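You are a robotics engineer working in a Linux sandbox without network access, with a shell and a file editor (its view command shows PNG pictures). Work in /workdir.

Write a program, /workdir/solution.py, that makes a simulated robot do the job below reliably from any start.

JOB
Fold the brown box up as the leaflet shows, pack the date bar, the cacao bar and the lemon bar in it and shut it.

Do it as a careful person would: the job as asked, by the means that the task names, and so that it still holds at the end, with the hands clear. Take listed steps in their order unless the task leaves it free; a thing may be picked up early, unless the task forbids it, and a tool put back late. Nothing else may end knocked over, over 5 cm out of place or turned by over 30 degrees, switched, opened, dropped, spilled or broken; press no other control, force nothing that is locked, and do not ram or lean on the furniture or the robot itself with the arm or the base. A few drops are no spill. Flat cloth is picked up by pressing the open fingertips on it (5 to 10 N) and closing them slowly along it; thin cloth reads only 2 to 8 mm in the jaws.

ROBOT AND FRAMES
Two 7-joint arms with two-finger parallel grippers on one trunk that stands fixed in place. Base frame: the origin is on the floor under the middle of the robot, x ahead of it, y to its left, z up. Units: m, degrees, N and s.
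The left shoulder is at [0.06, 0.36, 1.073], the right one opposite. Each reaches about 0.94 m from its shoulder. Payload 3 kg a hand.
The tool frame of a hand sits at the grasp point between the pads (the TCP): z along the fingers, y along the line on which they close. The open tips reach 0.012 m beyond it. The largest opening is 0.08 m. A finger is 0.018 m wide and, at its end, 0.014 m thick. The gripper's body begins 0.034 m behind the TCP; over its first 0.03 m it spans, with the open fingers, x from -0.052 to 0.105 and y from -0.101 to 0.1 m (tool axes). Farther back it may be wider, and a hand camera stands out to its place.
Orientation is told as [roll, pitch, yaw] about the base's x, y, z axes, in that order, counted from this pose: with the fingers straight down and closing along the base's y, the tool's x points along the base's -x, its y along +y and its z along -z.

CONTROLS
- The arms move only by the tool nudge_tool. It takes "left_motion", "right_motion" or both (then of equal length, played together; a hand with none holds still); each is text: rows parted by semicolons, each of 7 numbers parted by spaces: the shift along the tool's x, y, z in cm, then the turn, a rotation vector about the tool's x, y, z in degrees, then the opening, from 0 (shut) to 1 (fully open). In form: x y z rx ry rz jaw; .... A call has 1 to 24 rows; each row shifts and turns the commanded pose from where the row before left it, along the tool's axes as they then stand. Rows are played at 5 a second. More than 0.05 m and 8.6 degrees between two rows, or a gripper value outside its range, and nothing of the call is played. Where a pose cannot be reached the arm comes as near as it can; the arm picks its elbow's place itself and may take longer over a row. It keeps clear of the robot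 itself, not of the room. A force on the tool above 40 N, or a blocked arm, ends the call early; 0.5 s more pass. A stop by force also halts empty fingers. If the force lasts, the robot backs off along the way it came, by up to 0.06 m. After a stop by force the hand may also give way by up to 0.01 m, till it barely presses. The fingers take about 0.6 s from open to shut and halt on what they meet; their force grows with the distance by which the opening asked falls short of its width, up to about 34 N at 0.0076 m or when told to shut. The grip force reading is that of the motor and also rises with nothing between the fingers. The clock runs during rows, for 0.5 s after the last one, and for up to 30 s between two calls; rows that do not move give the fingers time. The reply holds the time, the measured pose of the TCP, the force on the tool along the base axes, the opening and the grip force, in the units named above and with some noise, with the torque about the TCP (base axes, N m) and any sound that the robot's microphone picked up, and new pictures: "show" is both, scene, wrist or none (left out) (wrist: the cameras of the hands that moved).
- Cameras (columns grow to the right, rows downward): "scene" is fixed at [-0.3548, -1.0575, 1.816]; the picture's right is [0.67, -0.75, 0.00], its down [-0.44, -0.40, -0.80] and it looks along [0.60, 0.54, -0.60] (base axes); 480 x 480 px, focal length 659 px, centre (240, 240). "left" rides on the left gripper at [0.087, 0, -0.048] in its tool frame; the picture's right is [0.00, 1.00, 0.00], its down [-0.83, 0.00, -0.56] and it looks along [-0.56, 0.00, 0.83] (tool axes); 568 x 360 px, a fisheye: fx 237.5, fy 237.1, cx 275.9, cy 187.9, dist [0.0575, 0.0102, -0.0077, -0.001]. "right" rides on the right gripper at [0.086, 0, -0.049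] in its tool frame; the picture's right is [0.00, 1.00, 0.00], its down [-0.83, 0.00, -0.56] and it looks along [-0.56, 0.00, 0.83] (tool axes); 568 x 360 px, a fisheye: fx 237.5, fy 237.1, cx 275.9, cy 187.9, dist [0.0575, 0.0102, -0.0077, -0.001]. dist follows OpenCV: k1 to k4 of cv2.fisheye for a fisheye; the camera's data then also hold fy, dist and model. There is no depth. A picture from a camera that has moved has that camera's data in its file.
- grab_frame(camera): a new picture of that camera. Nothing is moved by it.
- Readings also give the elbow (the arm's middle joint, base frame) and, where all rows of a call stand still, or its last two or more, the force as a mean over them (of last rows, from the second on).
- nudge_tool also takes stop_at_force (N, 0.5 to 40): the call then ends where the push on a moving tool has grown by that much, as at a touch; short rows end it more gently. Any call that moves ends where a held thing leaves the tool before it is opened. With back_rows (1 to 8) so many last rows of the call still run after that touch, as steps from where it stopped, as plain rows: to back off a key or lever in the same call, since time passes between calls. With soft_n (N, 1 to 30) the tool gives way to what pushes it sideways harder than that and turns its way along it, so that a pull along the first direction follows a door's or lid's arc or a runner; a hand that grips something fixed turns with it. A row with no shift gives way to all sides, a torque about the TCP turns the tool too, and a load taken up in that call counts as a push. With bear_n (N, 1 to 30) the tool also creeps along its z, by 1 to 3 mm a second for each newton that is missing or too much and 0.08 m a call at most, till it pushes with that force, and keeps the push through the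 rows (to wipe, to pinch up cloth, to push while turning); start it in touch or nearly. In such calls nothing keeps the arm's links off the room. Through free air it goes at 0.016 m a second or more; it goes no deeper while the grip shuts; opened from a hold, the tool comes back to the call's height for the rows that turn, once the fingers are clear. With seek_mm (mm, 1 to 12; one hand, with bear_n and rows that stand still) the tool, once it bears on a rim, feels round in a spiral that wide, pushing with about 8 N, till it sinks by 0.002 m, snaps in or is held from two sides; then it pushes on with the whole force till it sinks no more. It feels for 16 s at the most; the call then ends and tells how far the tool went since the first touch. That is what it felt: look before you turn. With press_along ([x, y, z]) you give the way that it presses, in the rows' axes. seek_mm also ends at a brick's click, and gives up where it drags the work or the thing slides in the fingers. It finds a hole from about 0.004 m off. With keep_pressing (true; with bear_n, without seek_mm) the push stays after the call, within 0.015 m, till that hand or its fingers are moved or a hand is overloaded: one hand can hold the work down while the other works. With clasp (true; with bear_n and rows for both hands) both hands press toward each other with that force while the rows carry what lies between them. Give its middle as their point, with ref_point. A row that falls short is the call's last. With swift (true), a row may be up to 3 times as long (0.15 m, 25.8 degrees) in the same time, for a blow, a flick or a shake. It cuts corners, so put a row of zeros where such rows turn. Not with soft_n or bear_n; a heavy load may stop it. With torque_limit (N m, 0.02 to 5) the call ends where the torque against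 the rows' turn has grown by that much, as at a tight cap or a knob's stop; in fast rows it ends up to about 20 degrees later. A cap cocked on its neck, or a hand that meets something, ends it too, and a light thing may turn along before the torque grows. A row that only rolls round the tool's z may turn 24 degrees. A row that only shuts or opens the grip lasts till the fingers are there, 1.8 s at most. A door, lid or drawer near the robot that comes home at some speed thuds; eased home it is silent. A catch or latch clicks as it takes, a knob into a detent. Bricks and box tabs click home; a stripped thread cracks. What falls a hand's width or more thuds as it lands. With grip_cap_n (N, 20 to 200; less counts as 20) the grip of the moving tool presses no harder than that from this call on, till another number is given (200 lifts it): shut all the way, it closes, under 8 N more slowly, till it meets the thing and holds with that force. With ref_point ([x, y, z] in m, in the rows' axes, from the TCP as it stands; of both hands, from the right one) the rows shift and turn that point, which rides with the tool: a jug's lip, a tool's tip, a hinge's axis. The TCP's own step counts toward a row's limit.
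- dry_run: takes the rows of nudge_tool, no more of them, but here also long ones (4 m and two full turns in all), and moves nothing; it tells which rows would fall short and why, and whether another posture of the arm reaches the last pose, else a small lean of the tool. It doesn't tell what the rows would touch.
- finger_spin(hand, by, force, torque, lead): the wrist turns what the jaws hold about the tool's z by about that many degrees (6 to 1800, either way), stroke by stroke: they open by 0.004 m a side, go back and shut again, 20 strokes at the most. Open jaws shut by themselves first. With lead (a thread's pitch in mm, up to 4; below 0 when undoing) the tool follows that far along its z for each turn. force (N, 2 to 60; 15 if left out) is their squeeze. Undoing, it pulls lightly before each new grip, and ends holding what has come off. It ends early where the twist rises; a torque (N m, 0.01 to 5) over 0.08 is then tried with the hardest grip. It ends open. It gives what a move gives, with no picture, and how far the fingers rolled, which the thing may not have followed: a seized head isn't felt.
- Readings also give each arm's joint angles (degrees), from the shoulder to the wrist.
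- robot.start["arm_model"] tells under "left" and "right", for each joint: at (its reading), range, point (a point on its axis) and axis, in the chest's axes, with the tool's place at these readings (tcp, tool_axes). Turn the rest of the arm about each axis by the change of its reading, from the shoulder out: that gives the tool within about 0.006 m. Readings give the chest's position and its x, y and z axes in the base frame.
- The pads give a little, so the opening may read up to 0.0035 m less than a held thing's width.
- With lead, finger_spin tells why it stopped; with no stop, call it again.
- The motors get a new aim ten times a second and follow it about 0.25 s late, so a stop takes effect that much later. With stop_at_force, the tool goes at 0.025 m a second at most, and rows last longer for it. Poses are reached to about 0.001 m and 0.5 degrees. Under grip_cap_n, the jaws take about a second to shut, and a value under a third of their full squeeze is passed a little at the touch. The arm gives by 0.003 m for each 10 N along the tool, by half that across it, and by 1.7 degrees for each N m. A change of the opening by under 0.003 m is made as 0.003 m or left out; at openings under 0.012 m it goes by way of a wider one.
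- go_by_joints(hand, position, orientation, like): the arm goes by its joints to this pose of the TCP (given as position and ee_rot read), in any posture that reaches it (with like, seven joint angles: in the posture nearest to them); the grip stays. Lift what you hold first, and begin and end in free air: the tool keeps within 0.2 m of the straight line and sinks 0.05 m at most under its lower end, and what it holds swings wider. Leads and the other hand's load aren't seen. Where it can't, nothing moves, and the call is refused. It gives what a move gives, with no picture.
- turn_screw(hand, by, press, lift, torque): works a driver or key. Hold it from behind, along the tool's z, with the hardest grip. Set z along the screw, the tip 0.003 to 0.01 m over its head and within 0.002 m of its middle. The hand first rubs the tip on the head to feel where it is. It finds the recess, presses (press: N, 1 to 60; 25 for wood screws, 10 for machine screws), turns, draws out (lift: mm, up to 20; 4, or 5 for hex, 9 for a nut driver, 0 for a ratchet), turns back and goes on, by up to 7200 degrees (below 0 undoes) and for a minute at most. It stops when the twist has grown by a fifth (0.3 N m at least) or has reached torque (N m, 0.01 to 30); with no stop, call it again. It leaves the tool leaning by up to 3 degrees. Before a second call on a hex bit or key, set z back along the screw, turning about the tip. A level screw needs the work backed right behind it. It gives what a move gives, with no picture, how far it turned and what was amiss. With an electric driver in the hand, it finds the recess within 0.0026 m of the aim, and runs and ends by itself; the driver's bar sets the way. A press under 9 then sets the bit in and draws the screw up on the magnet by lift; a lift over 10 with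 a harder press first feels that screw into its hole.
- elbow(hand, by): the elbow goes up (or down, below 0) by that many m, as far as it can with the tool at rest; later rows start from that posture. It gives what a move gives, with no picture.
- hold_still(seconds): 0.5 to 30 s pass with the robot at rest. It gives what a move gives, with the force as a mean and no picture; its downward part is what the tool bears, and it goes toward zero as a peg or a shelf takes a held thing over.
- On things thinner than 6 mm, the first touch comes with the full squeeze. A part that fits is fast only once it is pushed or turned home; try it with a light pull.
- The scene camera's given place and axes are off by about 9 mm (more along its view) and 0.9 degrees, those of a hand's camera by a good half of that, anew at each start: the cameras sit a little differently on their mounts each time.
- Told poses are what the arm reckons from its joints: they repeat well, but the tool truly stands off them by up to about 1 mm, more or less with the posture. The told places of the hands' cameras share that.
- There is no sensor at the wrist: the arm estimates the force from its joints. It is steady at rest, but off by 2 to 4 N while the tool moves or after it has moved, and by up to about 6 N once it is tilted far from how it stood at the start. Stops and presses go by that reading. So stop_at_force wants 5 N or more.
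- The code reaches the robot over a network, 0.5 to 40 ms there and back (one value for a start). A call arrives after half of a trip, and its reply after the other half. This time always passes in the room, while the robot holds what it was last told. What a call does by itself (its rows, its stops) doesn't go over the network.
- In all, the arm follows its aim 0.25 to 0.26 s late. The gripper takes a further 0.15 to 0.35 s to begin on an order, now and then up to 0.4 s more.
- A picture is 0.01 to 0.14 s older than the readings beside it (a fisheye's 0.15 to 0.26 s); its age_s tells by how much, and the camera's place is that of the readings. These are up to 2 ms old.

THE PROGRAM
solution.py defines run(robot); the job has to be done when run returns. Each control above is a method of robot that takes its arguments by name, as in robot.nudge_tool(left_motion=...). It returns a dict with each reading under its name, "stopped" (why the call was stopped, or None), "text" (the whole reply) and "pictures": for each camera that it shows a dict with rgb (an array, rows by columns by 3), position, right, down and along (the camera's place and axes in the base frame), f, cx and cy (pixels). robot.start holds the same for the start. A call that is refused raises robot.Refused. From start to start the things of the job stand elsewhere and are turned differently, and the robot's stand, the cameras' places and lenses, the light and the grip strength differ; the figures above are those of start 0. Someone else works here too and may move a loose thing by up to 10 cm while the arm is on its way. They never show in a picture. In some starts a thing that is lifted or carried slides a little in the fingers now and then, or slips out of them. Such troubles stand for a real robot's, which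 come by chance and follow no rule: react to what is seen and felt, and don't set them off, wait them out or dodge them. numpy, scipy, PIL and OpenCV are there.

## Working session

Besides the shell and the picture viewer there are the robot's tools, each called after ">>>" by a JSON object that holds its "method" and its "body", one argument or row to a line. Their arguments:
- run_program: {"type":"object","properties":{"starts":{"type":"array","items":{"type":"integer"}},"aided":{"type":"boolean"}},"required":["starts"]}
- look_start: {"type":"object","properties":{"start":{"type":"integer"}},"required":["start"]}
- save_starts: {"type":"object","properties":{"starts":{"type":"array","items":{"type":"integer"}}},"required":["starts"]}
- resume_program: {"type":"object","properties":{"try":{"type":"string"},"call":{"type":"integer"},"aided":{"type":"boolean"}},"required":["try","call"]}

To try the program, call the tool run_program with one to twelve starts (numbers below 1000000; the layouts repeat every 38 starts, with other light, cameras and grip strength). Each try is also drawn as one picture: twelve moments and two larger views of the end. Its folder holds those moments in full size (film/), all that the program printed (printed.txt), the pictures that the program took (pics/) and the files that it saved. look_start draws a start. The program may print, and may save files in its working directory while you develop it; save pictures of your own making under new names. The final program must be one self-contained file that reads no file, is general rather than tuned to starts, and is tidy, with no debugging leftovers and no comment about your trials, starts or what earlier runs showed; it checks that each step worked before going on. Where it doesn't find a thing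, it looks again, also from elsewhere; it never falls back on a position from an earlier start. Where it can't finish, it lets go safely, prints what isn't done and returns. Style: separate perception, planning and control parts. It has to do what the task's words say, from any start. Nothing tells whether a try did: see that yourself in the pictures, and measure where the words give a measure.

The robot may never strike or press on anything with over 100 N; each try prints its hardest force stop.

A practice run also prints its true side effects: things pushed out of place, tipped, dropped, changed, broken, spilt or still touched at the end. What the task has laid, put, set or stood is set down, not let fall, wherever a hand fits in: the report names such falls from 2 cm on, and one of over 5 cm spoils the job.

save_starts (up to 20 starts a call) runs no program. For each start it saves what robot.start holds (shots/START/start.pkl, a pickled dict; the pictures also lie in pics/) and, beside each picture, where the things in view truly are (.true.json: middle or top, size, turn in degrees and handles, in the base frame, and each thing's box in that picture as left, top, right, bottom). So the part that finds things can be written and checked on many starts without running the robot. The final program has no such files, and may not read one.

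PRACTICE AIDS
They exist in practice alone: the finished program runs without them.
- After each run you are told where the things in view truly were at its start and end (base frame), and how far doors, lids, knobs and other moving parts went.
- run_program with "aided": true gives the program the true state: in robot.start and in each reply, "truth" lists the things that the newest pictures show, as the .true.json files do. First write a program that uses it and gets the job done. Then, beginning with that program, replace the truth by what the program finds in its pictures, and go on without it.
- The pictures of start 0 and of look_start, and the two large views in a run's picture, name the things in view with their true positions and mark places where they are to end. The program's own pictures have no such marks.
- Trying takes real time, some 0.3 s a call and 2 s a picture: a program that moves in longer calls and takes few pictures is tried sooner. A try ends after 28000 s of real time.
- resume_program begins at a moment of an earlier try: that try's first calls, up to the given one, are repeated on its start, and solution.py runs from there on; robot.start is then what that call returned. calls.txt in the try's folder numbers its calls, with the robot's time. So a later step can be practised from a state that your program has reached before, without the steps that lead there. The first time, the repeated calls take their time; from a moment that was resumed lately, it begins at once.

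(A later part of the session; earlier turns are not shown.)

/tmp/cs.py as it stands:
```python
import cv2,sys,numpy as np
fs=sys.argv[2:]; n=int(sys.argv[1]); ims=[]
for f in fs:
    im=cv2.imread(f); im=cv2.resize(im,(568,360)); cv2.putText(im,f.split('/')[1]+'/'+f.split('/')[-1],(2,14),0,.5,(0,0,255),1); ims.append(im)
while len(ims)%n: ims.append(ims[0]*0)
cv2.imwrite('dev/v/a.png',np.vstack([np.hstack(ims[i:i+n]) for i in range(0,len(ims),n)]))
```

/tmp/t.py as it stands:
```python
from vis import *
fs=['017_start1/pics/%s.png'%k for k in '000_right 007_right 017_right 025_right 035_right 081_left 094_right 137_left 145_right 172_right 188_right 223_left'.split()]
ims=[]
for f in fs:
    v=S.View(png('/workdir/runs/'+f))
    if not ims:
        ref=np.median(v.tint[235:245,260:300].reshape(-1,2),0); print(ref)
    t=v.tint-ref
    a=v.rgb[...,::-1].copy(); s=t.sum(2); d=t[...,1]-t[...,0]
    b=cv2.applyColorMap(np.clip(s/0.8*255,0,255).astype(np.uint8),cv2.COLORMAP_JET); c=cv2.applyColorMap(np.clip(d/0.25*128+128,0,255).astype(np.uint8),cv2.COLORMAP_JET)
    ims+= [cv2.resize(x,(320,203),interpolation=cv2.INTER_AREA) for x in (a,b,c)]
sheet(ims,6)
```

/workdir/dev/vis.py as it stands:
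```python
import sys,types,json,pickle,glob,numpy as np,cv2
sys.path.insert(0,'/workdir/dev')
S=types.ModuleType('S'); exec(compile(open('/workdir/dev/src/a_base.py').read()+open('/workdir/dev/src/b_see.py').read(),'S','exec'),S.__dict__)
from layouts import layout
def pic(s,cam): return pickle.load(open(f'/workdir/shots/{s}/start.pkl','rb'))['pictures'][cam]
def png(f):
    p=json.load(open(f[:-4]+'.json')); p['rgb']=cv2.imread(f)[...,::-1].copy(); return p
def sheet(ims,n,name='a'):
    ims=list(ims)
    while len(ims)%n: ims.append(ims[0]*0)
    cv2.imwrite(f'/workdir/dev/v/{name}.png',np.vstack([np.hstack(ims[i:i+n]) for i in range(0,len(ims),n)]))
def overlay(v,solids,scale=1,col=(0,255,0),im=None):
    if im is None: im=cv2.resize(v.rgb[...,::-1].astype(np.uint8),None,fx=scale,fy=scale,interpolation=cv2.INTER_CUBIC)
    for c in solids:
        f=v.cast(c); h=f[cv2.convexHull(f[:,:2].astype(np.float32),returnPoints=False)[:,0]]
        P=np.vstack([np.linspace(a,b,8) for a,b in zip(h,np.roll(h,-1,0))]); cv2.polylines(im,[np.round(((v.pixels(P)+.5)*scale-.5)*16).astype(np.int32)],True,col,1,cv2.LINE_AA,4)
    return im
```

```bash
cd /workdir/dev; cat src/e_job.py src/b_aid.py src/z_dev.py loc.py; cat /tmp/l.sh /tmp/f.sh
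```

```text
# ----------------------------------------------------------------------- job
CLEAR = 90.0
SOFT = 29.5
FLAP_SET = float(os.environ.get("FS", 125))


class Job:
    def __init__(self, robot):
        self.arms = Arms(robot)
        self.eyes = Eyes(robot)
        self.lane = -200.0

    def travel(self, goals, height=CLEAR):
        """Go up, across and down to each hand's goal."""
        arms = self.arms
        paths = {}
        for hand, goal in goals.items():
            start = arms.aim[hand]
            paths[hand] = [raised(start, height - start[2])] if start[2] < height - 5 else []
            paths[hand].append(raised(goal, max(0, height - goal[2])))
        arms.play(paths)
        arms.settle(goals)
        if any(np.abs(goal - arms.aim[hand]).max() > 0.5 for hand, goal in goals.items()):
            arms.play({hand: [goal] for hand, goal in goals.items()}, 25)

    @staticmethod
    def ease_down(hold):
        return [raised(hold, z) for z in np.arange(PRESS + 3, -1, -3)]

    def aside(self, hand):
        side = 1 if hand == "left" else -1
        return waypoint(hand, ROOM, (520, self.lane + side * 300, 200), 90 * side, jaw=self.arms.aim[hand][6])

    def fold(self, worker, path, hold):
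        arms, holder = self.arms, other(worker)
        enter, lift, over, leave = path
        self.travel({worker: raised(enter[0], 10), holder: raised(hold, PRESS + 12)})
        arms.play({worker: enter, holder: self.ease_down(hold)}, 7); report(self, "entered")
        arms.play({worker: lift}, 10); report(self, "lifted")
        arms.play({worker: over}, 12); report(self, "over", worker)
        arms.play({worker: leave}, 25)

    def carry(self, at, facing, route):
        """Take the box by a standing wall and slide it along the route."""
        arms, box = self.arms, self.eyes.box
        grip = waypoint("right", box, (*at, 20), facing, jaw=56)
        total = route[-1].yaw - box.yaw
        grip[3] = wrap(grip[3] + total / 2, YAW_MIDDLE["right"], 180) - total / 2
        self.travel({"right": grip, "left": self.aside("left")})
        arms.play({"right": [with_jaw(grip, 0)] * 3}); report(self, "gripped")
        path = slide_path(with_jaw(grip, 0), box, route)
        arms.play({"right": path}); report(self, "carried")
        free = with_jaw(path[-1], 50)
        arms.play({"right": [free] * 3 + [raised(free, 150)]})
        self.eyes.look("right")

    def s0_drag(self):
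        arms, eyes = self.arms, self.eyes
        box = eyes.box
        self.near = 1 if box.axes[0, 0] < 0 else -1
        self.along = np.interp(wrap(box.yaw, 0, 180), [-30, 0, 20], [10, -35, -48])
        limit = min(eyes.bar(n).world([(x, y) for x in (-17, 17) for y in (-48, 48)])[:, 1].min() for n in BAR_NAMES) - 10
        y = min(self.lane, limit - (182 if self.near > 0 else 290))
        x = eyes.edge - 36 - (box.axes[:2, :2] @ [self.near * 119, self.near * self.along])[0]
        route = [Place(box.xy[0], min(y, box.xy[1]), box.yaw), Place(x, y, box.yaw)]
        press = waypoint("right", ROOM, (*box.world((0, 30)), CARD - 6), 180, jaw=80)
        self.travel({"right": raised(press, 18), "left": self.aside("left")})
        arms.play({"right": [press]}, 4); report(self, "pressed")
        path = slide_path(press, box, route)
        arms.play({"right": path}, 8); report(self, "dragged")
        arms.play({"right": [raised(path[-1], 15), raised(path[-1], 170)]})
        eyes.look("right")

    def s1_side(self):
        box, n = self.eyes.box, self.near
        outward = 90 - 90 * n
        path = fold_path("left", box, (n * SIDE_X, n * self.along), outward, SIDE_L, 139, 28)
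        self.fold("left", path, hold_down("right", box, (-n * 40, n * 55), outward + 115, 15))
        self.eyes.look("right")
        box = self.eyes.box
        x, yaw = min(self.eyes.edge + 10, 535), wrap(270, box.yaw)
        self.carry((n * SIDE_X, 20), 90, [Place(x, box.xy[1], (box.yaw + yaw) / 2), Place(x, self.lane, yaw)])

    def s2_side(self):
        box, n = self.eyes.box, -self.near
        worker = "right" if n > 0 else "left"
        path = fold_path(worker, box, (n * SIDE_X, -46), 90 - 90 * n, SIDE_L, 139, 26)
        self.fold(worker, path, hold_down(other(worker), box, (-n * 40, 35), 90 + 90 * n, 6))
        self.eyes.look("right")

    def s3_ears(self):
        arms = self.arms
        for side, end in ((1, -1), (-1, 1), (1, 1), (-1, -1)):
            box = self.eyes.box
            worker = "right" if side > 0 else "left"
            holder = other(worker)
            enter, sweep, pinch, leave = ear_path(worker, box, side, end)
            over, grip = side_grip(holder, box, -side, -end, up=65), side_grip(holder, box, -side, -end)
            self.travel({worker: enter[0], holder: over})
            arms.play({worker: enter[1:], holder: [grip] * 2 + [with_jaw(grip, 0)] * 4}, 20); report(self, "gripped")
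            arms.play({worker: sweep}, 10); report(self, "swept", "left")
            arms.play({worker: pinch}); report(self, "pinched", "left")
            arms.play({worker: leave}, 15)
            if (side, end) != (-1, -1):
                arms.play({holder: [grip] * 3 + [over]}, 25); report(self, "left", "left")

    def s4_front(self):
        arms, box = self.arms, self.eyes.box
        enter, lift, over, leave = fold_path("left", box, (-10, -WALL_Y), -90, WALL_L + TOP_L + INNER_L, 86, 30, -20)
        self.travel({"left": raised(enter[0], 10)})
        arms.play({"left": enter, "right": [raised(arms.aim["right"], -2)]}, 7); report(self, "entered", "left")
        arms.play({"left": lift}, 10); report(self, "lifted", "left")
        arms.play({"left": over}, 12); report(self, "over", "left")
        arms.play({"left": leave}, 25)
        self.eyes.look("right")

    def s5_carry(self):
        arms, box = self.arms, self.eyes.box
        goal = Place(self.eyes.edge + 100, self.lane + 10, wrap(165, box.yaw))
        arms.play({"left": [raised(arms.aim["left"], 40), self.aside("left")]})
        arms.play({"right": [side_grip("right", box, 1, 1, 0, 0, 19)]}, 3, 4)
        path = slide_path(arms.aim["right"], box, [goal])
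        arms.play({"right": path + [raised(path[-1], -2)]}); report(self, "carried", "right")

    def s6_roll(self):
        arms = self.arms
        self.eyes.look("right")
        goal = self.eyes.box
        enter, lift, over, down, pinch = roll_path(goal)
        self.travel({"left": enter})
        arms.play({"left": lift}, 12); report(self, "lifted", "left")
        arms.play({"left": over[:-1]}, 10); report(self, "over", "left")
        behind = np.r_[goal.axes @ [0, 45, 10], np.zeros(4)]
        for side, lean in ((-1, 22), (1, 6)):
            free = side_grip("right", goal, -side, 1, 0, 30, 70)
            above = side_grip("right", goal, side, 1, lean, 56, 65)
            grip = side_grip("right", goal, side, 1, lean, 56)
            arms.play({"right": [with_jaw(arms.aim["right"], 30)] * 3 + [free]}, 25); report(self, "freed", "left")
            arms.play({"right": [free + behind, above + behind, above]})
            arms.play({"right": [grip] + [with_jaw(grip, 0)] * 4}, 20); report(self, "second", "left")
            arms.play({"right": [side_grip("right", goal, side, 1, 0, 0, 18)]}, 3, 4); report(self, "upright", "left")
            if side < 0:
                arms.play({"left": over[-1:]}, 5); report(self, "over", "left")
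        arms.play({"right": [with_jaw(arms.aim["right"], 30)] * 3 + [side_grip("right", goal, 1, 1, 0, 30, 70)]}, 25); report(self, "freed", "left")
        arms.play({"right": [arms.aim["right"] + behind, self.aside("right")]}, 30)
        arms.play({"left": down}, 5); report(self, "down", "left")
        arms.clicks = 0
        free = with_jaw(pinch, 30)
        seat = waypoint("left", goal, (0, -WALL_Y + 4, 48), 0)
        for attempt in range(3):
            arms.play({"left": [with_jaw(pinch, 22)] * 3 + [pinch] * 6}, grip_cap_n=20); report(self, "pinched", "left")
            arms.play({"left": [raised(pinch, -16 - attempt)] * 3}, 3); report(self, "sunk", "left")
            arms.play({"left": [pinch] + [free] * 3 + [raised(free, 55)]}, 20, grip_cap_n=200); report(self, "open", "left")
            arms.play({"left": [raised(seat, 14)] * 4 + [raised(seat, 3)]}, 20)
            arms.play({"left": [raised(seat, -15)] * 3}, 3); report(self, "seat", "left")
            arms.play({"left": [raised(seat, 14)]}, 10)
            if arms.clicks >= 2:
                break
            arms.play({"left": [raised(free, 55)] * 4 + [free]}, 10)
        arms.play({"left": [raised(seat, 100)]})
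        self.eyes.look("left")

    def s7_turn(self):
        box = self.eyes.box
        self.carry((-SIDE_X, 0), 90, [Place(self.eyes.edge + 180, self.lane, wrap(90, box.yaw))])

    def s8_flap(self):
        box = self.eyes.box
        path = fold_path("left", box, (30, FLAP_Y), 90, FLAP_L, FLAP_SET, 26, -14)
        self.fold("left", path, hold_down("right", box, (-30, 153), 270, 12, -18))
        self.eyes.look("right")

    def s9_wings(self):
        for side, worker in ((1, "left"), (-1, "right")):
            box = self.eyes.box
            path = fold_path(worker, box, (side * WING_X, 214), 90 - 90 * side, WING_L, 180, 25)
            self.fold(worker, path, hold_down(other(worker), box, (-side * 50, 160), 90 + 90 * side, 14))
            self.eyes.look("right")

    def s10_back(self):
        arms, eyes = self.arms, self.eyes
        limit = min(eyes.bar(n).world([(x, y) for x in (-17, 17) for y in (-48, 48)])[:, 1].min() for n in BAR_NAMES)
        self.carry((-SIDE_X, -25), 90, [Place(eyes.edge + 78, min(-145, limit - 115), wrap(163, eyes.box.yaw))])
        box = eyes.box
        enter, lift, leave = back_path(box, 45, -1.5)
        self.fold("right", (enter, lift[:6], lift[6:], leave), hold_down("left", box, (20, -35), 270, 0))
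        eyes.look("right")

    def s11_pack(self):
        arms, eyes = self.arms, self.eyes
        arms.play({"right": [self.aside("right")]})
        for count, name in enumerate(BAR_NAMES):
            bar, box = eyes.bar(name), eyes.box
            facing = wrap(bar.yaw + 90, 110, 180) - bar.yaw
            pick = waypoint("left", bar, (0, 0, 5), facing, jaw=56)
            self.travel({"left": raised(pick, 40)})
            arms.play({"left": [pick] * 2 + [with_jaw(pick, SOFT)] * 5}, 20); report(self, "picked")

            def at(x, jaw, lift=0.0):
                return waypoint("left", box, (x, 2, CARD + 5.5 + lift), 270, jaw=jaw)

            x = (28, -28, 0)[count]
            self.travel({"left": at(x, SOFT, 50)})
            arms.play({"left": [at(x, SOFT, 20), at(x, SOFT, 1.5)]}, 10)
            if count == 1:
                arms.play({"left": [at(3, SOFT, 1.5), at(x, SOFT, 1.5)]}, 8)
            arms.play({"left": [at(x, SOFT)] + [at(x, 40)] * 4 + [at(x, 40, 25), at(x, 40, 50)]}, 15); report(self, "placed")
            if count == 1:
                arms.play({"left": [at(13, 0, 50)] * 3 + [at(13, 0), at(-19, 0), at(-12, 0), at(-12, 0, 50)]}, 8)
            eyes.look("left")
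            print([eyes.box.local(eyes.bar(n).xy).round(1).tolist() + [round(wrap(eyes.bar(n).yaw - eyes.box.yaw, 0, 180), 1)] for n in BAR_NAMES])

    def s12_shut(self):
        arms, box = self.arms, self.eyes.box
        enter, lift, lower = lid_path(box, 28)
        hold = on_front(box)
        self.travel({"left": raised(hold, PRESS + 12), "right": enter[0]}, 130)
        arms.play({"left": self.ease_down(hold), "right": enter[1:]}, 10); report(self, "entered", "right")
        arms.play({"right": lift}, 12); report(self, "lifted", "right")
        ready = at_flap(box, 22, 20, 24)
        arms.play({"left": [raised(hold, 10), shifted(hold, box, (0, -40, 45)), shifted(ready, box, (0, -20, 5))]}, 15)
        arms.play({"right": lower}, 6); report(self, "lowered", "right")
        arms.play({"left": [ready] + [at_flap(box, 23, b) for b in (40, 55, 70)]}, 8); report(self, "met", "right")
        arms.play({"left": [at_flap(box, 22, b) for b in (80, 92, 106, 120)]}, 8); report(self, "tucked", "right")
        steps = ((19, 120, 20), (16, 120, 20), (13, 115, 19), (10, 100, 13))
        arms.play({"right": [over_lid(box, a, 3.5) for a, _, _ in steps], "left": [at_flap(box, *step) for step in steps]}); report(self, "in", "right")
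        arms.play({"left": [shifted(arms.aim["left"], box, v) for v in ((0, -14, 3), (0, -60, 25))]}, 15); report(self, "away", "right")
        for a, push in ((5, 3), (2, 4), (0, 5), (0, 8)):
            arms.play({"right": [over_lid(box, a, push)]}, 3); report(self, "pressed", "right")
        free = shifted(over_lid(box, 0), box, (0, 4, 8))
        arms.play({"right": [over_lid(box, 0), free, raised(free, 120)]}, 8); report(self, "done", "right")
        self.arms.robot.hold_still(seconds=8); report(self, "later", "right")


class Eyes:
    def __init__(self, robot):
        self.robot = robot; self.edge = 527.0; self.T = {}
        self.take(robot.start.get('truth', []))
    def take(self, T):
        for t in T: self.T[t['name']] = t
    def look(self, *cams):
        seen = {}
        for c in cams:
            T = self.robot.grab_frame(camera=c)['truth']; self.take(T)
            seen.update({t['name'][10:]: t['now'] for t in T if 'now' in t})
        b = self.T['brown box']
        print('    SEE', b['centre'], b['yaw'], b['tilt'], ' '.join('%s=%.0f' % (''.join(w[0] for w in k.split()), v) for k, v in seen.items() if abs(v) > 1))
    @property
    def box(self):
        b = self.T['brown box']; return Place(b['centre'][0]*1000, b['centre'][1]*1000, b['yaw'])
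    def bar(self, n):
        b = self.T[n + ' bar']; return Place(b['centre'][0]*1000, b['centre'][1]*1000, b['yaw'])


FIRST, LAST = 0, 99
JOINTS = False
def debug_reply(arms):
    for ln in arms.reply['text'].split('\n'):
        if not ln.startswith(('stops so far','t:','left_','right_','chest','left joints','right joints')): print('  >',ln[:300])
    if arms.reply['stopped'] and 'held thing' not in arms.reply['text']: raise Trouble('stopped')
def report(job, tag, cam=None):
    a = job.arms; out = '%-9s t %.1f' % (tag, a.reply['t'])
    for h in HANDS:
        e = a.measured(h) - a.aim[h]; f = a.force(h)
        out += ' | %s e(%.1f %.1f %.1f) F(%.1f %.1f %.1f) w%.1f g%.0f' % (h[0], *e[:3], *f, a.opening(h), a.reply[h + '_grip_force']) + (' q' + ','.join('%.0f' % v for v in a.reply[h + '_joint angles']) if JOINTS else '')
    print(out)
    if type(a.robot).__name__ == 'Sim': a.robot.note(tag)
    if cam: job.eyes.look(cam)
def run(robot):
    job = Job(robot)
    local = type(robot).__name__ == 'Sim'
    if local and robot.saved: job.arms.aim, vars_ = robot.saved; job.__dict__.update(vars_)
    for k, name in sorted((int(n[1:].split('_')[0]), n) for n in dir(job) if n[0] == 's' and n[1].isdigit()):
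        if FIRST <= k <= LAST:
            print('==', name)
            if local: robot.stage(k, name, (job.arms.aim, {a: b for a, b in job.__dict__.items() if a not in ('arms', 'eyes')}))
            try: getattr(job, name)()
            except Trouble as e: print('TROUBLE', e); return
    if local: robot.stage(LAST + 1, 'end', (job.arms.aim, {a: b for a, b in job.__dict__.items() if a not in ('arms', 'eyes')}))
import sys,time,os; sys.path.insert(0,'/workdir/dev'); from sim import *
import types
def source(first=0,last=99,eyes='b_aid'):
    s=''.join(open('/workdir/dev/src/%s.py'%f).read() for f in('a_base',eyes,'c_plan','d_ctrl','e_job','z_dev'))
    return s.replace('FIRST, LAST = 0, 99','FIRST, LAST = %d, %d'%(first,last))
if __name__=='__main__':
    if sys.argv[1]=='build': open('/workdir/solution.py','w').write(source(int(sys.argv[2]),int(sys.argv[3]),*sys.argv[4:])); sys.exit()
    start,first,last=map(int,sys.argv[1:4]); kw=eval('dict(%s)'%(sys.argv[4] if len(sys.argv)>4 else ''))
    sol=types.ModuleType('sol'); sys.modules['sol']=sol; exec(compile(source(first,last),'sol','exec'),sol.__dict__)
    t=time.time()
    if first: s=pickle.load(open(f'/tmp/snap_{start}_{first}.pkl','rb')); s.P.update(kw)
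    else: s=Sim(start,**{'edge':.527,**kw})
    try: sol.run(s)
    finally:
        print('sim t %.0f real %.0f'%(s.d.time,time.time()-t),{k:float(v) for k,v in s.angles().items()}); pickle.dump((s.P,s.hist),open('/tmp/last.pkl','wb'))
cd /workdir; python3 dev/loc.py "$@" 2>&1 | sed 's/np.float64//g' | cut -c1-${W:-260}
sed -E "s/rs=.*iw=90//; s/'(right|left)_front_ear\|wall_top': ...,? ?//g; s/'base\|[a-z]*': ...,? ?//g; s/  +\{/   {/"
```

```bash
cd /workdir; ls runs | tail -30; ls shots | head -50; cat t.py 2>/dev/null; cat dev/t.py; ls runs/029*/ runs/029*/pics; cat shots/1/pics/*right*.true.json | head -c 3000
```

```text
012_start1
012_start19
012_start9
013_start1
013_start19
013_start9
014_start1
014_start37
015_start1
015_start3
016_start1
016_start11
017_start1
017_start9
018_start1
019_start1
020_start1
021_start1
022_start1
023_start1
024_start1
025_start1
026_start12
026_start2
026_start3
026_start7
026_start9
027_start1
028_start1
029_start1
0
1
10
11
12
13
14
15
16
17
18
19
2
20
21
22
23
24
25
26
27
28
29
3
30
31
32
33
34
35
36
37
4
5
6
7
8
9
from vis import *
import time
T=[];F=[]
for s in range(38):
  for cam in ('left','right'):
    v=S.View(pic(s,cam),np.zeros(6)); b0,bars,Y=layout(s); q=S.Place(*b0)
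    tint=S.typical_tint(v,q.world(S.Chart((-70,-140),(70,240),5).points)); v.classify(tint); out=''; sol=[]
    for n in S.BAR_NAMES:
        S.DBG.clear(); p=S.find_bar(v,n,527); B=S.Place(*bars[n]); vis=v.sample(v.valid,S.bar_block(B)[None]).mean()
        if p is None and vis==1: print(s,cam,n,'missed',S.DBG)
        if p is not None:
            e=np.r_[p.xy-bars[n][:2],S.wrap(p.yaw-bars[n][2],0,180)]; T.append((*S.DBG[-1][:2],s,cam,n))
            if np.abs(e).max()>14: print(s,cam,n,'wrong',e,S.DBG)
        keep=v.evidence[n].copy(); cv2.fillConvexPoly(v.evidence[n],cv2.convexHull(v.pixels(S.block(B,30,60,0,19)).astype(np.int32)),-1)
        S.DBG.clear(); p=S.find_bar(v,n,527); v.evidence[n]=keep
        if p is not None: print(s,cam,n,'false',S.DBG[-1])
print(sorted(T)[:8]); print(sorted(T,key=lambda t:t[1])[:8])
runs/029_start1/:
calls.txt
film
film.png
pics
printed.txt
solution.py

runs/029_start1/pics:
154_right.json
154_right.png
161_left.json
161_left.png
163_right.json
163_right.png
170_left.json
170_left.png
172_right.json
172_right.png
179_right.json
179_right.png
181_right.json
181_right.png
188_right.json
188_right.png
195_right.json
195_right.png
197_right.json
197_right.png
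207_left.json
207_left.png
220_left.json
220_left.png
229_left.json
229_left.png
233_right.json
233_right.png
236_right.json
236_right.png
240_right.json
240_right.png
242_right.json
242_right.png
244_right.json
244_right.png
246_right.json
246_right.png
248_right.json
248_right.png
250_right.json
250_right.png
252_right.json
252_right.png
254_right.json
254_right.png
256_right.json
256_right.png
258_right.json
258_right.png
261_right.json
261_right.png
{"time_s": 0.0, "things": [{"name": "brown box", "centre": [0.642, -0.163, 0.741], "size": [0.163, 0.143, 0.003], "yaw": 176.0, "tilt": 0, "foot_top_z": [0.74, 0.743], "box": [219, 137, 330, 234]}, {"name": "date bar", "centre": [0.613, 0.154, 0.749], "size": [0.034, 0.095, 0.019], "yaw": 143.0, "tilt": 0, "foot_top_z": [0.74, 0.759], "box": [445, 154, 482, 201]}, {"name": "brown box inside", "top": [0.642, -0.164, 0.743], "size": [0.136, 0.106], "yaw": 176.0}, {"name": "cacao bar", "centre": [0.695, 0.129, 0.749], "size": [0.034, 0.095, 0.019], "yaw": 174.0, "tilt": 0, "foot_top_z": [0.74, 0.759], "box": [411, 206, 461, 231]}, {"name": "lemon bar", "centre": [0.808, 0.141, 0.749], "size": [0.034, 0.095, 0.019], "yaw": -93.0, "tilt": 0, "foot_top_z": [0.74, 0.759], "box": [409, 240, 437, 276]}, {"name": "brown box right side", "centre": [0.539, -0.156, 0.741], "moves": "turns", "axis": [0.07, 1.0, 0.0], "pivot": [0.561, -0.157, 0.741], "now": 0.0, "shut_open": [90.0, 0.0], "box": [219, 105, 335, 144]}, {"name": "pothos cutting", "centre": [0.669, 0.285, 0.824], "size": [0.037, 0.032, 0.132], "yaw": -20.0, "tilt": 0, "foot_top_z": [0.758, 0.89], "box": [494, 202, 552, 271]}, {"name": "brown box right front ear", "centre": [0.546, -0.061, 0.741], "handles": [[0.551, -0.04, 0.741]], "moves": "turns", "axis": [1.0, -0.07, 0.0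], "pivot": [0.543, -0.088, 0.741], "now": -0.0, "shut_open": [90.0, 0.0], "box": [328, 114, 374, 146]}, {"name": "brown box right back ear", "centre": [0.533, -0.248, 0.741], "handles": [[0.536, -0.266, 0.741]], "moves": "turns", "axis": [-1.0, 0.07, 0.0], "pivot": [0.534, -0.224, 0.741], "now": 0.0, "shut_open": [90.0, 0.0], "box": [181, 105, 224, 138]}, {"name": "pothos cutting", "centre": [0.723, 0.285, 0.824], "size": [0.037, 0.032, 0.132], "yaw": 20.0, "tilt": 0, "foot_top_z": [0.758, 0.89], "box": [480, 219, 540, 289]}, {"name": "brown box front wall", "centre": [0.648, -0.07, 0.741], "moves": "turns", "axis": [1.0, -0.07, 0.0], "pivot": [0.647, -0.091, 0.741], "now": -0.0, "shut_open": [90.0, 0.0], "box": [312, 143, 362, 237]}, {"name": "brown box back wall", "centre": [0.636, -0.256, 0.741], "moves": "turns", "axis": [-1.0, 0.07, 0.0], "pivot": [0.637, -0.234, 0.741], "now": -0.0, "shut_open": [90.0, 0.0], "box": [187, 135, 226, 231]}, {"name": "brown box wall top", "centre": [0.65, -0.045, 0.741], "moves": "turns", "axis": [1.0, -0.07, 0.0], "pivot": [0.65, -0.048, 0.741], "now": -0.0, "shut_open": [90.0, 0.0], "box": [337, 148, 365, 234]}, {"name": "glass tube", "centre": [0.669, 0.375, 0.813], "size": [0.027, 0.027, 0.135], "yaw": -90.0, "tilt": 0, "foot_top_z": [0.746, 0.881], "box": [526, 201, 565, 261]}, {"name": "brown box inner wall", "centre": [0.652, -0.02, 0.741], "handles": [[0.653, -0.007, 0.741]], "moves": "turns", "axis": [1.0, -0.07, 0.0], "pivot": [0.65, -0.041, 0.741], "now": 0.0, "shut_open": [90.0, 0.0], "box": [341, 148, 392, 234]}, {"name": "brown box right lid wing", "centre": [0.537, -0.34, 0.741]
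```

```bash
cd /workdir; python3 /tmp/cs.py 2 shots/1/pics/000_scene.png shots/1/pics/000_right.png shots/1/pics/000_left.png runs/029_start1/pics/207_left.png runs/029_start1/pics/197_right.png runs/029_start1/pics/261_right.png; cat runs/029_start1/printed.txt | cut -c1-220 | tail -90
```

```text
== s8_flap
entered   t 200.6 | l e(-0.0 -0.1 1.1) F(-1.0 2.2 -1.0) w0.0 g32 | r e(-0.0 0.6 6.3) F(-6.2 -2.5 21.9) w0.0 g32
lifted    t 202.3 | l e(-1.5 0.4 -0.5) F(-2.7 2.7 -5.9) w0.0 g32 | r e(0.8 0.6 6.2) F(-4.0 -1.6 21.2) w0.0 g32
over      t 203.6 | l e(-1.2 -0.2 2.4) F(-2.8 0.8 -0.8) w0.0 g32 | r e(2.5 0.7 6.3) F(-2.4 -3.1 20.8) w0.0 g32
    SEE [0.711, -0.203, 0.742] 88.0 0 lf=122 lbe=92 rbe=92 ls=90 rs=89 iw=92 lfe=90
    SEE [0.711, -0.203, 0.742] 88.0 0 lf=62 lbe=92 rbe=92 ls=90 rs=89 iw=92 lfe=90
== s9_wings
entered   t 212.3 | l e(-0.7 0.2 -0.0) F(0.3 3.9 -1.4) w0.0 g32 | r e(0.5 0.1 8.6) F(-6.8 -0.8 23.2) w0.0 g32
lifted    t 214.0 | l e(0.8 2.7 0.5) F(-0.7 7.9 -2.0) w0.0 g32 | r e(2.2 -1.1 8.9) F(-3.7 -3.5 22.1) w0.0 g32
over      t 216.2 | l e(1.9 3.8 8.0) F(-3.5 15.0 14.0) w0.0 g32 | r e(2.5 -1.9 8.6) F(-1.5 -5.7 21.7) w0.0 g32
    SEE [0.712, -0.203, 0.742] 89.0 0 rlw=172 llw=2 lf=61 lbe=92 rbe=92 ls=90 rs=89 lfe=90 iw=92
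    SEE [0.712, -0.203, 0.742] 89.0 0 llw=2 rlw=89 lbe=92 lf=61 rbe=92 ls=90 rs=89 lfe=90 iw=92
entered   t 224.7 | l e(0.7 -0.5 9.4) F(-3.1 6.8 18.8) w0.0 g32 | r e(-0.0 -0.2 0.1) F(-0.3 -0.4 2.3) w0.0 g32
lifted    t 226.5 | l e(1.2 -0.2 9.4) F(-3.6 8.3 17.8) w0.0 g32 | r e(-0.7 -1.6 0.5) F(-0.3 -6.4 -0.6) w0.0 g32
over      t 228.6 | l e(1.6 -0.0 9.5) F(-3.1 6.7 17.1) w0.0 g32 | r e(0.5 -6.9 6.6) F(-5.9 -16.5 17.6) w0.0 g32
    SEE [0.712, -0.204, 0.742] 88.0 0 llw=172 rlw=89 l=-1 lf=61 rbe=92 lbe=92 rs=89 ls=90 iw=92 fw=89
    SEE [0.712, -0.204, 0.742] 88.0 0 rlw=88 llw=89 rbe=92 lf=61 lbe=92 rs=89 ls=90 iw=92 wt=87
== s10_back
gripped   t 236.3 | l e(0.2 0.1 0.0) F(-0.7 0.5 -0.3) w0.0 g32 | r e(-0.2 -0.3 -0.6) F(0.1 -0.9 0.6) w2.7 g44
carried   t 239.0 | l e(0.3 0.0 0.0) F(-0.7 0.2 -0.4) w0.0 g32 | r e(-0.1 -0.1 0.3) F(-1.0 0.0 2.4) w2.5 g44
    SEE [0.605, -0.146, 0.742] 163.0 0 ls=90 wt=87 lfe=90 iw=92 fw=89 lbe=92 rs=89 rbe=92 llw=89
entered   t 249.2 | l e(1.1 -1.0 9.4) F(-5.1 5.2 17.5) w0.0 g32 | r e(-1.0 -0.5 -0.5) F(0.3 -1.4 0.5) w0.0 g34
lifted    t 253.9 | l e(1.6 -1.2 9.4) F(-2.4 3.9 16.4) w0.0 g32 | r e(0.2 -0.4 -0.4) F(-1.2 -2.5 0.5) w0.0 g33
over      t 256.4 | l e(1.6 -1.3 9.4) F(-2.9 4.0 16.7) w0.0 g32 | r e(0.8 0.2 -0.6) F(-0.4 -2.4 0.5) w0.0 g34
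    SEE [0.607, -0.147, 0.741] 164.0 0 iw=92 fw=89 lf=61 rlw=88 rs=89 l=10 lfe=90 rbe=92 bw=83 ls=90 lbe=92
    SEE [0.607, -0.147, 0.741] 164.0 0 iw=92 fw=89 lf=62 lfe=90 rbe=92 ls=90 rlw=88 bw=28 lbe=92 llw=89
== s11_pack
picked    t 268.1 | l e(-0.3 1.0 -0.4) F(-0.2 1.4 1.2) w31.4 g7 | r e(1.0 1.0 -1.4) F(-0.2 -1.1 0.5) w0.0 g33
placed    t 275.5 | l e(0.9 0.1 -0.1) F(-0.4 1.4 -2.2) w40.5 g0 | r e(0.7 1.0 -1.1) F(0.5 -1.3 1.3) w0.0 g34
    SEE [0.607, -0.147, 0.741] 164.0 0 rs=89 wt=87 iw=92 rbe=92 fw=89 bw=28 lbe=92 lfe=90 ls=90 rlw=88
[[27.3, 2.6, 0.0], [-8.5, -289.6, 10.0], [-113.8, -332.2, -77.0]]
picked    t 281.6 | l e(0.5 1.0 0.1) F(-0.7 0.6 0.8) w31.5 g10 | r e(0.7 0.9 -1.2) F(-0.6 -0.3 0.9) w0.0 g34
placed    t 292.9 | l e(-1.4 -1.1 0.4) F(0.0 1.7 -1.0) w39.5 g0 | r e(0.8 1.2 -1.0) F(-0.7 -1.6 0.7) w0.0 g34
    SEE [0.607, -0.147, 0.741] 164.0 0 wt=87 iw=92 ls=90 fw=89 lbe=92 lfe=90 rs=89 rbe=92 bw=28 llw=89
[[50.1, 2.9, 0.0], [-47.3, 5.2, 0.0], [-113.8, -332.2, -77.0]]
picked    t 306.8 | l e(0.2 0.2 -0.5) F(0.9 1.3 0.3) w31.7 g12 | r e(0.8 1.0 -1.0) F(0.2 -0.3 1.6) w0.0 g33
placed    t 315.6 | l e(0.2 0.7 -0.8) F(0.3 0.5 -1.0) w39.7 g0 | r e(0.9 1.0 -1.1) F(-0.6 -0.3 0.3) w0.0 g34
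    SEE [0.607, -0.147, 0.741] 164.0 0 wt=87 iw=92 fw=89 ls=90 rs=89 lbe=92 lfe=90 rbe=92 bw=28 lf=62
[[52.1, 3.5, 0.0], [-53.6, 5.4, 0.0], [-0.3, 1.0, 0.0]]
== s12_shut
entered   t 322.5 | l e(0.6 -0.9 6.9) F(-4.6 0.1 15.0) w0.0 g34 | r e(-0.2 0.0 0.4) F(-0.1 -1.6 2.0) w57.4 g0
    SEE [0.607, -0.147, 0.741] 164.0 0 wt=87 iw=92 fw=89 lf=62 lfe=90 rfe=90 ls=90 rs=89 llw=89 rlw=88
lifted    t 328.6 | l e(0.8 -0.9 6.9) F(-2.7 0.9 14.7) w0.0 g34 | r e(-0.4 0.3 1.0) F(-3.2 -2.5 3.6) w57.4 g0
    SEE [0.607, -0.147, 0.741] 164.0 0 wt=87 l=29 iw=92 fw=89 lfe=90 rfe=90 bw=91 llw=89 rlw=88 lf=62 lbe=92
lowered   t 333.7 | l e(0.2 -0.5 -0.5) F(0.3 1.0 -0.1) w0.0 g34 | r e(-0.1 -0.3 0.8) F(-0.5 -3.0 2.3) w57.4 g0
    SEE [0.608, -0.146, 0.741] 164.0 0 bw=91 l=68 lf=62 lbe=92 rbe=92 wt=87 fw=89 iw=92 llw=89 rlw=88 ls=90
met       t 335.4 | l e(0.6 0.0 0.3) F(2.1 4.2 1.2) w0.0 g34 | r e(-0.0 -0.4 1.0) F(-0.4 -3.0 2.5) w57.4 g0
    SEE [0.608, -0.146, 0.741] 164.0 0 lf=70 bw=91 wt=87 l=68 fw=89 lbe=92 iw=92 rbe=92 rfe=90 lfe=90 llw=89
tucked    t 336.8 | l e(0.6 1.8 -0.4) F(2.6 7.0 1.7) w0.0 g34 | r e(-0.1 -1.8 0.5) F(-1.6 -7.0 0.3) w57.8 g2
    SEE [0.608, -0.146, 0.741] 164.0 0 lf=112 wt=87 bw=85 l=75 iw=92 fw=89 lbe=92 rbe=92 rfe=90 lfe=90 llw=89
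in        t 338.1 | l e(0.3 0.6 -1.1) F(1.1 2.3 -1.1) w0.0 g34 | r e(0.1 -0.8 0.9) F(-2.0 -3.9 4.7) w57.4 g0
    SEE [0.608, -0.146, 0.741] 164.0 0 wt=87 lf=90 bw=86 fw=89 iw=92 l=86 lbe=89 rbe=89 rfe=90 lfe=90 llw=88
away      t 339.7 | l e(0.5 -0.6 -0.0) F(-0.1 -0.1 -0.8) w0.0 g34 | r e(-0.2 0.4 0.8) F(-1.4 -1.8 5.1) w57.6 g0
    SEE [0.608, -0.145, 0.741] 164.0 0 bw=87 l=86 lbe=89 rbe=89 wt=87 lf=91 fw=89 iw=92 llw=88 rlw=88 ls=90
pressed   t 340.4 | l e(0.5 -1.0 -0.3) F(-0.1 0.1 -1.1) w0.0 g34 | r e(-0.5 -0.0 0.4) F(-1.1 -1.7 2.9) w57.4 g0
    SEE [0.608, -0.145, 0.741] 164.0 0 bw=87 l=90 lbe=89 rbe=89 wt=87 fw=89 lf=88 iw=92 rlw=88 llw=88 ls=90
pressed   t 341.3 | l e(0.4 -0.8 -0.5) F(0.6 2.0 -1.0) w0.0 g34 | r e(-0.2 0.5 1.4) F(-2.0 -0.9 2.9) w57.6 g0
    SEE [0.608, -0.145, 0.741] 164.0 0 bw=87 l=94 rbe=89 lbe=89 wt=87 fw=89 iw=92 lf=86 rlw=88 llw=88 rs=89
pressed   t 342.1 | l e(0.4 -0.8 -0.4) F(0.6 2.1 -1.0) w0.0 g34 | r e(-0.4 0.4 2.3) F(-2.3 -0.9 4.2) w57.6 g0
    SEE [0.608, -0.145, 0.741] 164.0 0 bw=88 l=95 rbe=90 lbe=89 wt=87 fw=89 iw=92 rlw=88 llw=88 lf=85 rs=90
pressed   t 342.8 | l e(0.2 -0.6 -0.3) F(0.6 2.2 -0.8) w0.0 g34 | r e(-0.2 0.7 4.4) F(-4.3 -1.4 11.1) w57.6 g1
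    SEE [0.608, -0.145, 0.741] 164.0 0 bw=88 l=95 rbe=90 lbe=89 wt=87 fw=89 iw=92 rlw=88 llw=88 lf=85 rs=90
done      t 347.0 | l e(0.5 -0.6 -0.5) F(0.3 1.4 1.1) w0.0 g34 | r e(0.2 0.8 -0.3) F(0.0 -2.2 0.5) w57.4 g0
    SEE [0.608, -0.145, 0.741] 164.0 0 wt=87 fw=89 iw=92 lf=84 lfe=90 rfe=90 l=95 bw=87 lbe=89 rbe=90 ls=90
later     t 347.0 | l e(0.5 -0.6 -0.5) F(0.3 1.4 1.1) w0.0 g34 | r e(0.2 0.8 -0.3) F(0.0 -2.2 0.5) w57.4 g0
    SEE [0.608, -0.145, 0.741] 164.0 0 wt=87 fw=89 iw=92 lf=84 lfe=90 rfe=90 l=95 bw=87 lbe=89 rbe=90 ls=90
```

View /workdir/dev/v/a.png

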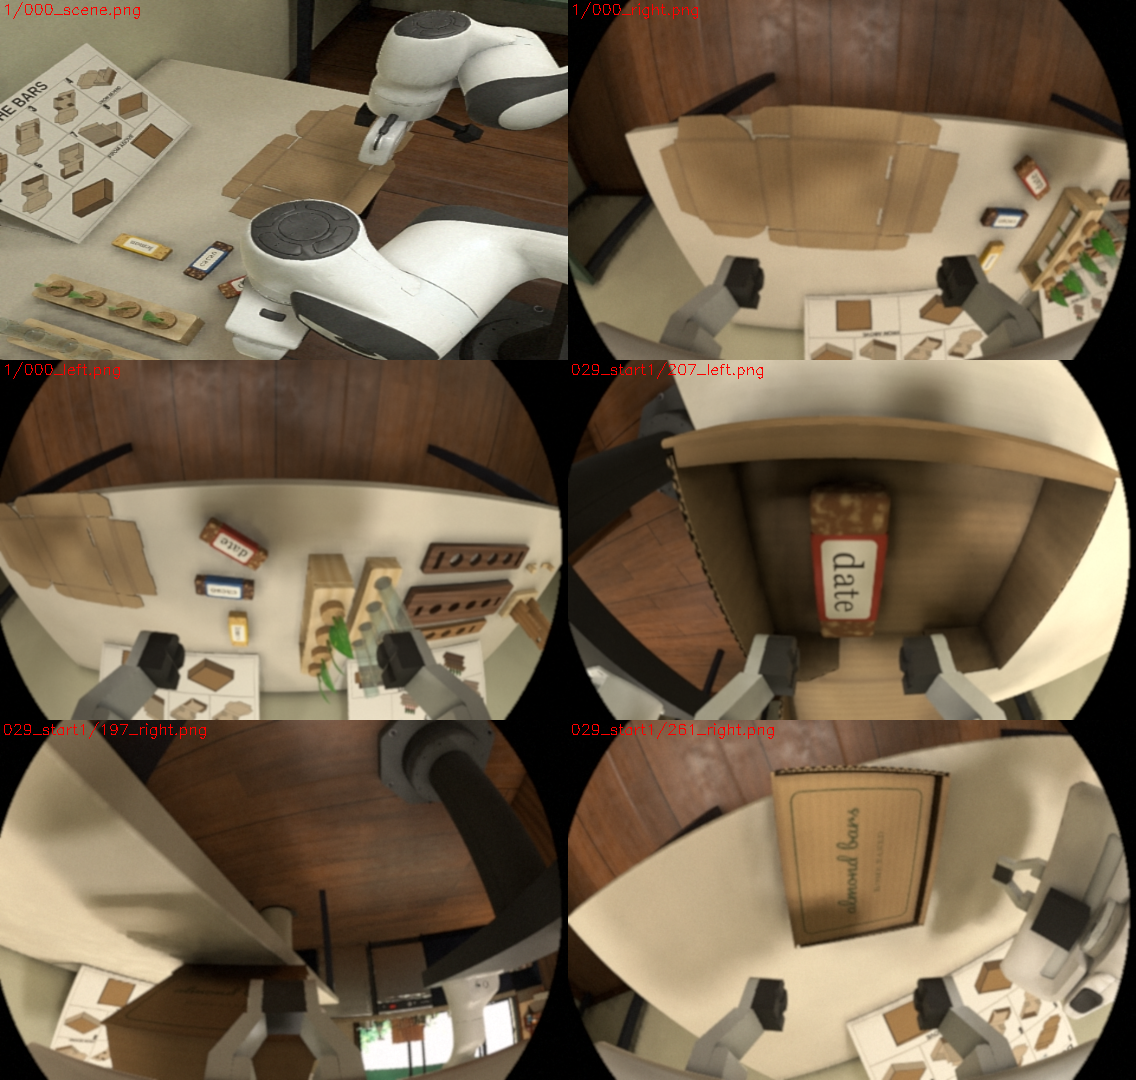

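```bash
cd /workdir; grep -h "^  >" runs/*/printed.txt | sed -E 's/[0-9]+(\.[0-9]+)?/N/g' | sort | uniq -c | sort -rn | cut -c1-330 | head -30; grep -B3 -A3 "held thing" runs/02[2-9]*/printed.txt | cut -c1-250 | head -80
```

```text
     44   > stops so far: N, the hardest at N N
     22   > stopped in row N (right hand): the force on the tool passed its limit at N N (the readings are from after the stop); the commanded pose is now the measured one
     22   > left hand out of reach, approached as far as the arm can: row N (row N: the arm is stretched; short by N m and N degrees)
      9   > stopped in row N (left hand): the force on the tool passed its limit at N N (the readings are from after the stop); the commanded pose is now the measured one
      8   > left hand out of reach, approached as far as the arm can: row N (row N: the arm would meet the other arm; short by N m and N degrees)
      5   > stopped in row N (left hand): the held thing left the tool; the commanded pose is now the measured one
      3   > right hand out of reach, approached as far as the arm can: row N (row N: joint N, N at its end (N is at the shoulder); short by N m and N degrees)
      3   > right hand out of reach, approached as far as the arm can: row N (row N: joint N at its end (N is at the shoulder); short by N m and N degrees)
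      2   > heard: thud
      2   > heard: click, click
      1   > heard: thud, thud
runs/022_start1/printed.txt-    SEE [0.635, -0.188, 0.741] 165.0 0 iw=88 fw=90 wt=78 lfe=91 rfe=90 ls=88 rs=88 lbe=92 rbe=92
runs/022_start1/printed.txt-w12       t 170.6 | l e(1.1 0.2 2.0) F(-0.4 0.6 4.8) w13.5 g9 | r e(0.0 0.0 0.0) F(0.1 -1.3 1.0) w29.5 g0
runs/022_start1/printed.txt-    SEE [0.634, -0.19, 0.741] 165.0 0 iw=102 fw=90 wt=71 lfe=90 rfe=90 ls=88 rs=88 lbe=92 rbe=92
runs/022_start1/printed.txt:  > stopped in row 4 (left hand): the held thing left the tool; the commanded pose is now the measured one
runs/022_start1/printed.txt-Traceback (most recent call last):
runs/022_start1/printed.txt-  File "<frozen runpy>", line 203, in _run_module_as_main
runs/022_start1/printed.txt-  File "<frozen runpy>", line 88, in _run_code
--
runs/023_start1/printed.txt-    SEE [0.635, -0.188, 0.741] 165.0 0 iw=88 fw=90 wt=78 rfe=90 ls=88 rs=88 lbe=92 rbe=92
runs/023_start1/printed.txt-w12       t 170.6 | l e(1.0 0.1 2.0) F(-0.8 0.9 4.6) w13.5 g10 | r e(0.0 0.0 0.0) F(0.1 -1.3 0.9) w29.5 g0
runs/023_start1/printed.txt-    SEE [0.634, -0.19, 0.741] 165.0 0 iw=102 fw=90 wt=71 rfe=90 ls=88 rs=88 lbe=92 rbe=92
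runs/023_start1/printed.txt:  > stopped in row 5 (left hand): the held thing left the tool; the commanded pose is now the measured one
runs/023_start1/printed.txt-w9        t 172.2 | l e(0.0 0.0 0.0) F(0.4 1.5 2.5) w8.9 g44 | r e(0.0 0.0 0.0) F(0.2 -1.3 0.9) w29.5 g0
runs/023_start1/printed.txt-    SEE [0.633, -0.192, 0.742] 166.0 0 fw=90 iw=106 wt=74 rfe=90 ls=88 rs=88 lbe=92 rbe=92
runs/023_start1/printed.txt-w9        t 174.1 | l e(-0.5 -0.6 1.9) F(-0.3 -1.1 2.9) w8.9 g44 | r e(0.0 0.0 -0.1) F(0.1 -1.4 0.8) w29.5 g0
--
runs/024_start1/printed.txt-    SEE [0.635, -0.185, 0.742] 165.0 1 iw=64 fw=88 wt=95 rfe=90 ls=90 rs=90 lbe=92 rbe=92
runs/024_start1/printed.txt-w15       t 168.6 | l e(0.5 -0.2 1.4) F(-0.9 0.8 1.7) w16.5 g12 | r e(0.0 0.0 0.0) F(0.0 0.0 1.5) w29.5 g0
runs/024_start1/printed.txt-    SEE [0.634, -0.189, 0.743] 165.0 1 iw=93 fw=89 wt=77 rfe=90 ls=88 rs=88 lbe=92 rbe=92
runs/024_start1/printed.txt:  > stopped in row 2 (left hand): the held thing left the tool; the commanded pose is now the measured one
runs/024_start1/printed.txt-w11       t 169.6 | l e(0.0 0.0 0.0) F(1.0 0.3 0.4) w10.4 g5 | r e(0.1 0.0 -0.1) F(0.0 0.1 1.4) w29.5 g0
runs/024_start1/printed.txt-    SEE [0.633, -0.192, 0.742] 165.0 0 fw=90 iw=108 wt=70 rfe=90 ls=88 rs=88 lbe=92 rbe=92
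runs/024_start1/printed.txt-w15       t 171.3 | l e(0.3 -0.1 0.3) F(0.9 0.3 0.6) w14.4 g0 | r e(0.1 0.0 -0.1) F(0.0 0.1 1.5) w29.5 g0
--
runs/026_start2/printed.txt-    SEE [0.679, -0.195, 0.741] -170.0 0 
runs/026_start2/printed.txt-     BAR date [0.604, 0.109, 0.749] 53.0 0 [0.034, 0.095, 0.019]
runs/026_start2/printed.txt-cacao (699.0, 87.0, 9.0 deg)
runs/026_start2/printed.txt:  > stopped in row 6 (left hand): the held thing left the tool; the commanded pose is now the measured one
runs/026_start2/printed.txt-picked    t 20.1 | l e(0.0 0.0 0.0) F(1.2 -1.5 1.7) w30.4 g24 | r e(-0.6 -0.7 0.3) F(-0.3 -0.9 -0.6) w79.9 g0
runs/026_start2/printed.txt-23.8
runs/026_start2/printed.txt-lifted    t 22.2 | l e(-0.1 0.0 -0.2) F(-0.4 -0.1 -1.0) w30.4 g24 | r e(-0.6 -0.6 0.3) F(0.2 -1.1 0.0) w79.9 g0
--
runs/026_start2/printed.txt-    SEE [0.679, -0.195, 0.741] -170.0 0 
runs/026_start2/printed.txt-     BAR cacao [0.7, 0.087, 0.749] 9.0 0 [0.034, 0.095, 0.019]
runs/026_start2/printed.txt-lemon (816.0, 107.0, 55.0 deg)
runs/026_start2/printed.txt:  > stopped in row 6 (left hand): the held thing left the tool; the commanded pose is now the measured one
runs/026_start2/printed.txt-picked    t 31.3 | l e(0.0 0.0 0.0) F(1.5 2.5 -0.1) w31.0 g24 | r e(-0.6 -0.6 0.3) F(-0.8 -0.6 0.7) w79.9 g0
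runs/026_start2/printed.txt-24.5
runs/026_start2/printed.txt-lifted    t 33.6 | l e(0.5 0.2 -0.3) F(1.3 -0.2 -2.0) w31.0 g25 | r e(-0.6 -0.6 0.3) F(-0.9 -0.6 0.5) w79.9 g0
--
runs/028_start1/printed.txt-    debug_reply(self)
runs/028_start1/printed.txt-    ~~~~~~~~~~~^^^^^^
runs/028_start1/printed.txt-  File "solution.py", line 545, in debug_reply
runs/028_start1/printed.txt:    if arms.reply['stopped'] and 'held thing' not in arms.reply['text']: raise Trouble('stopped')
runs/028_start1/printed.txt-                                                                         ^^^^^^^^^^^^^^^^^^^^^^^^
runs/028_start1/printed.txt-<run_path>.Trouble: stopped
```

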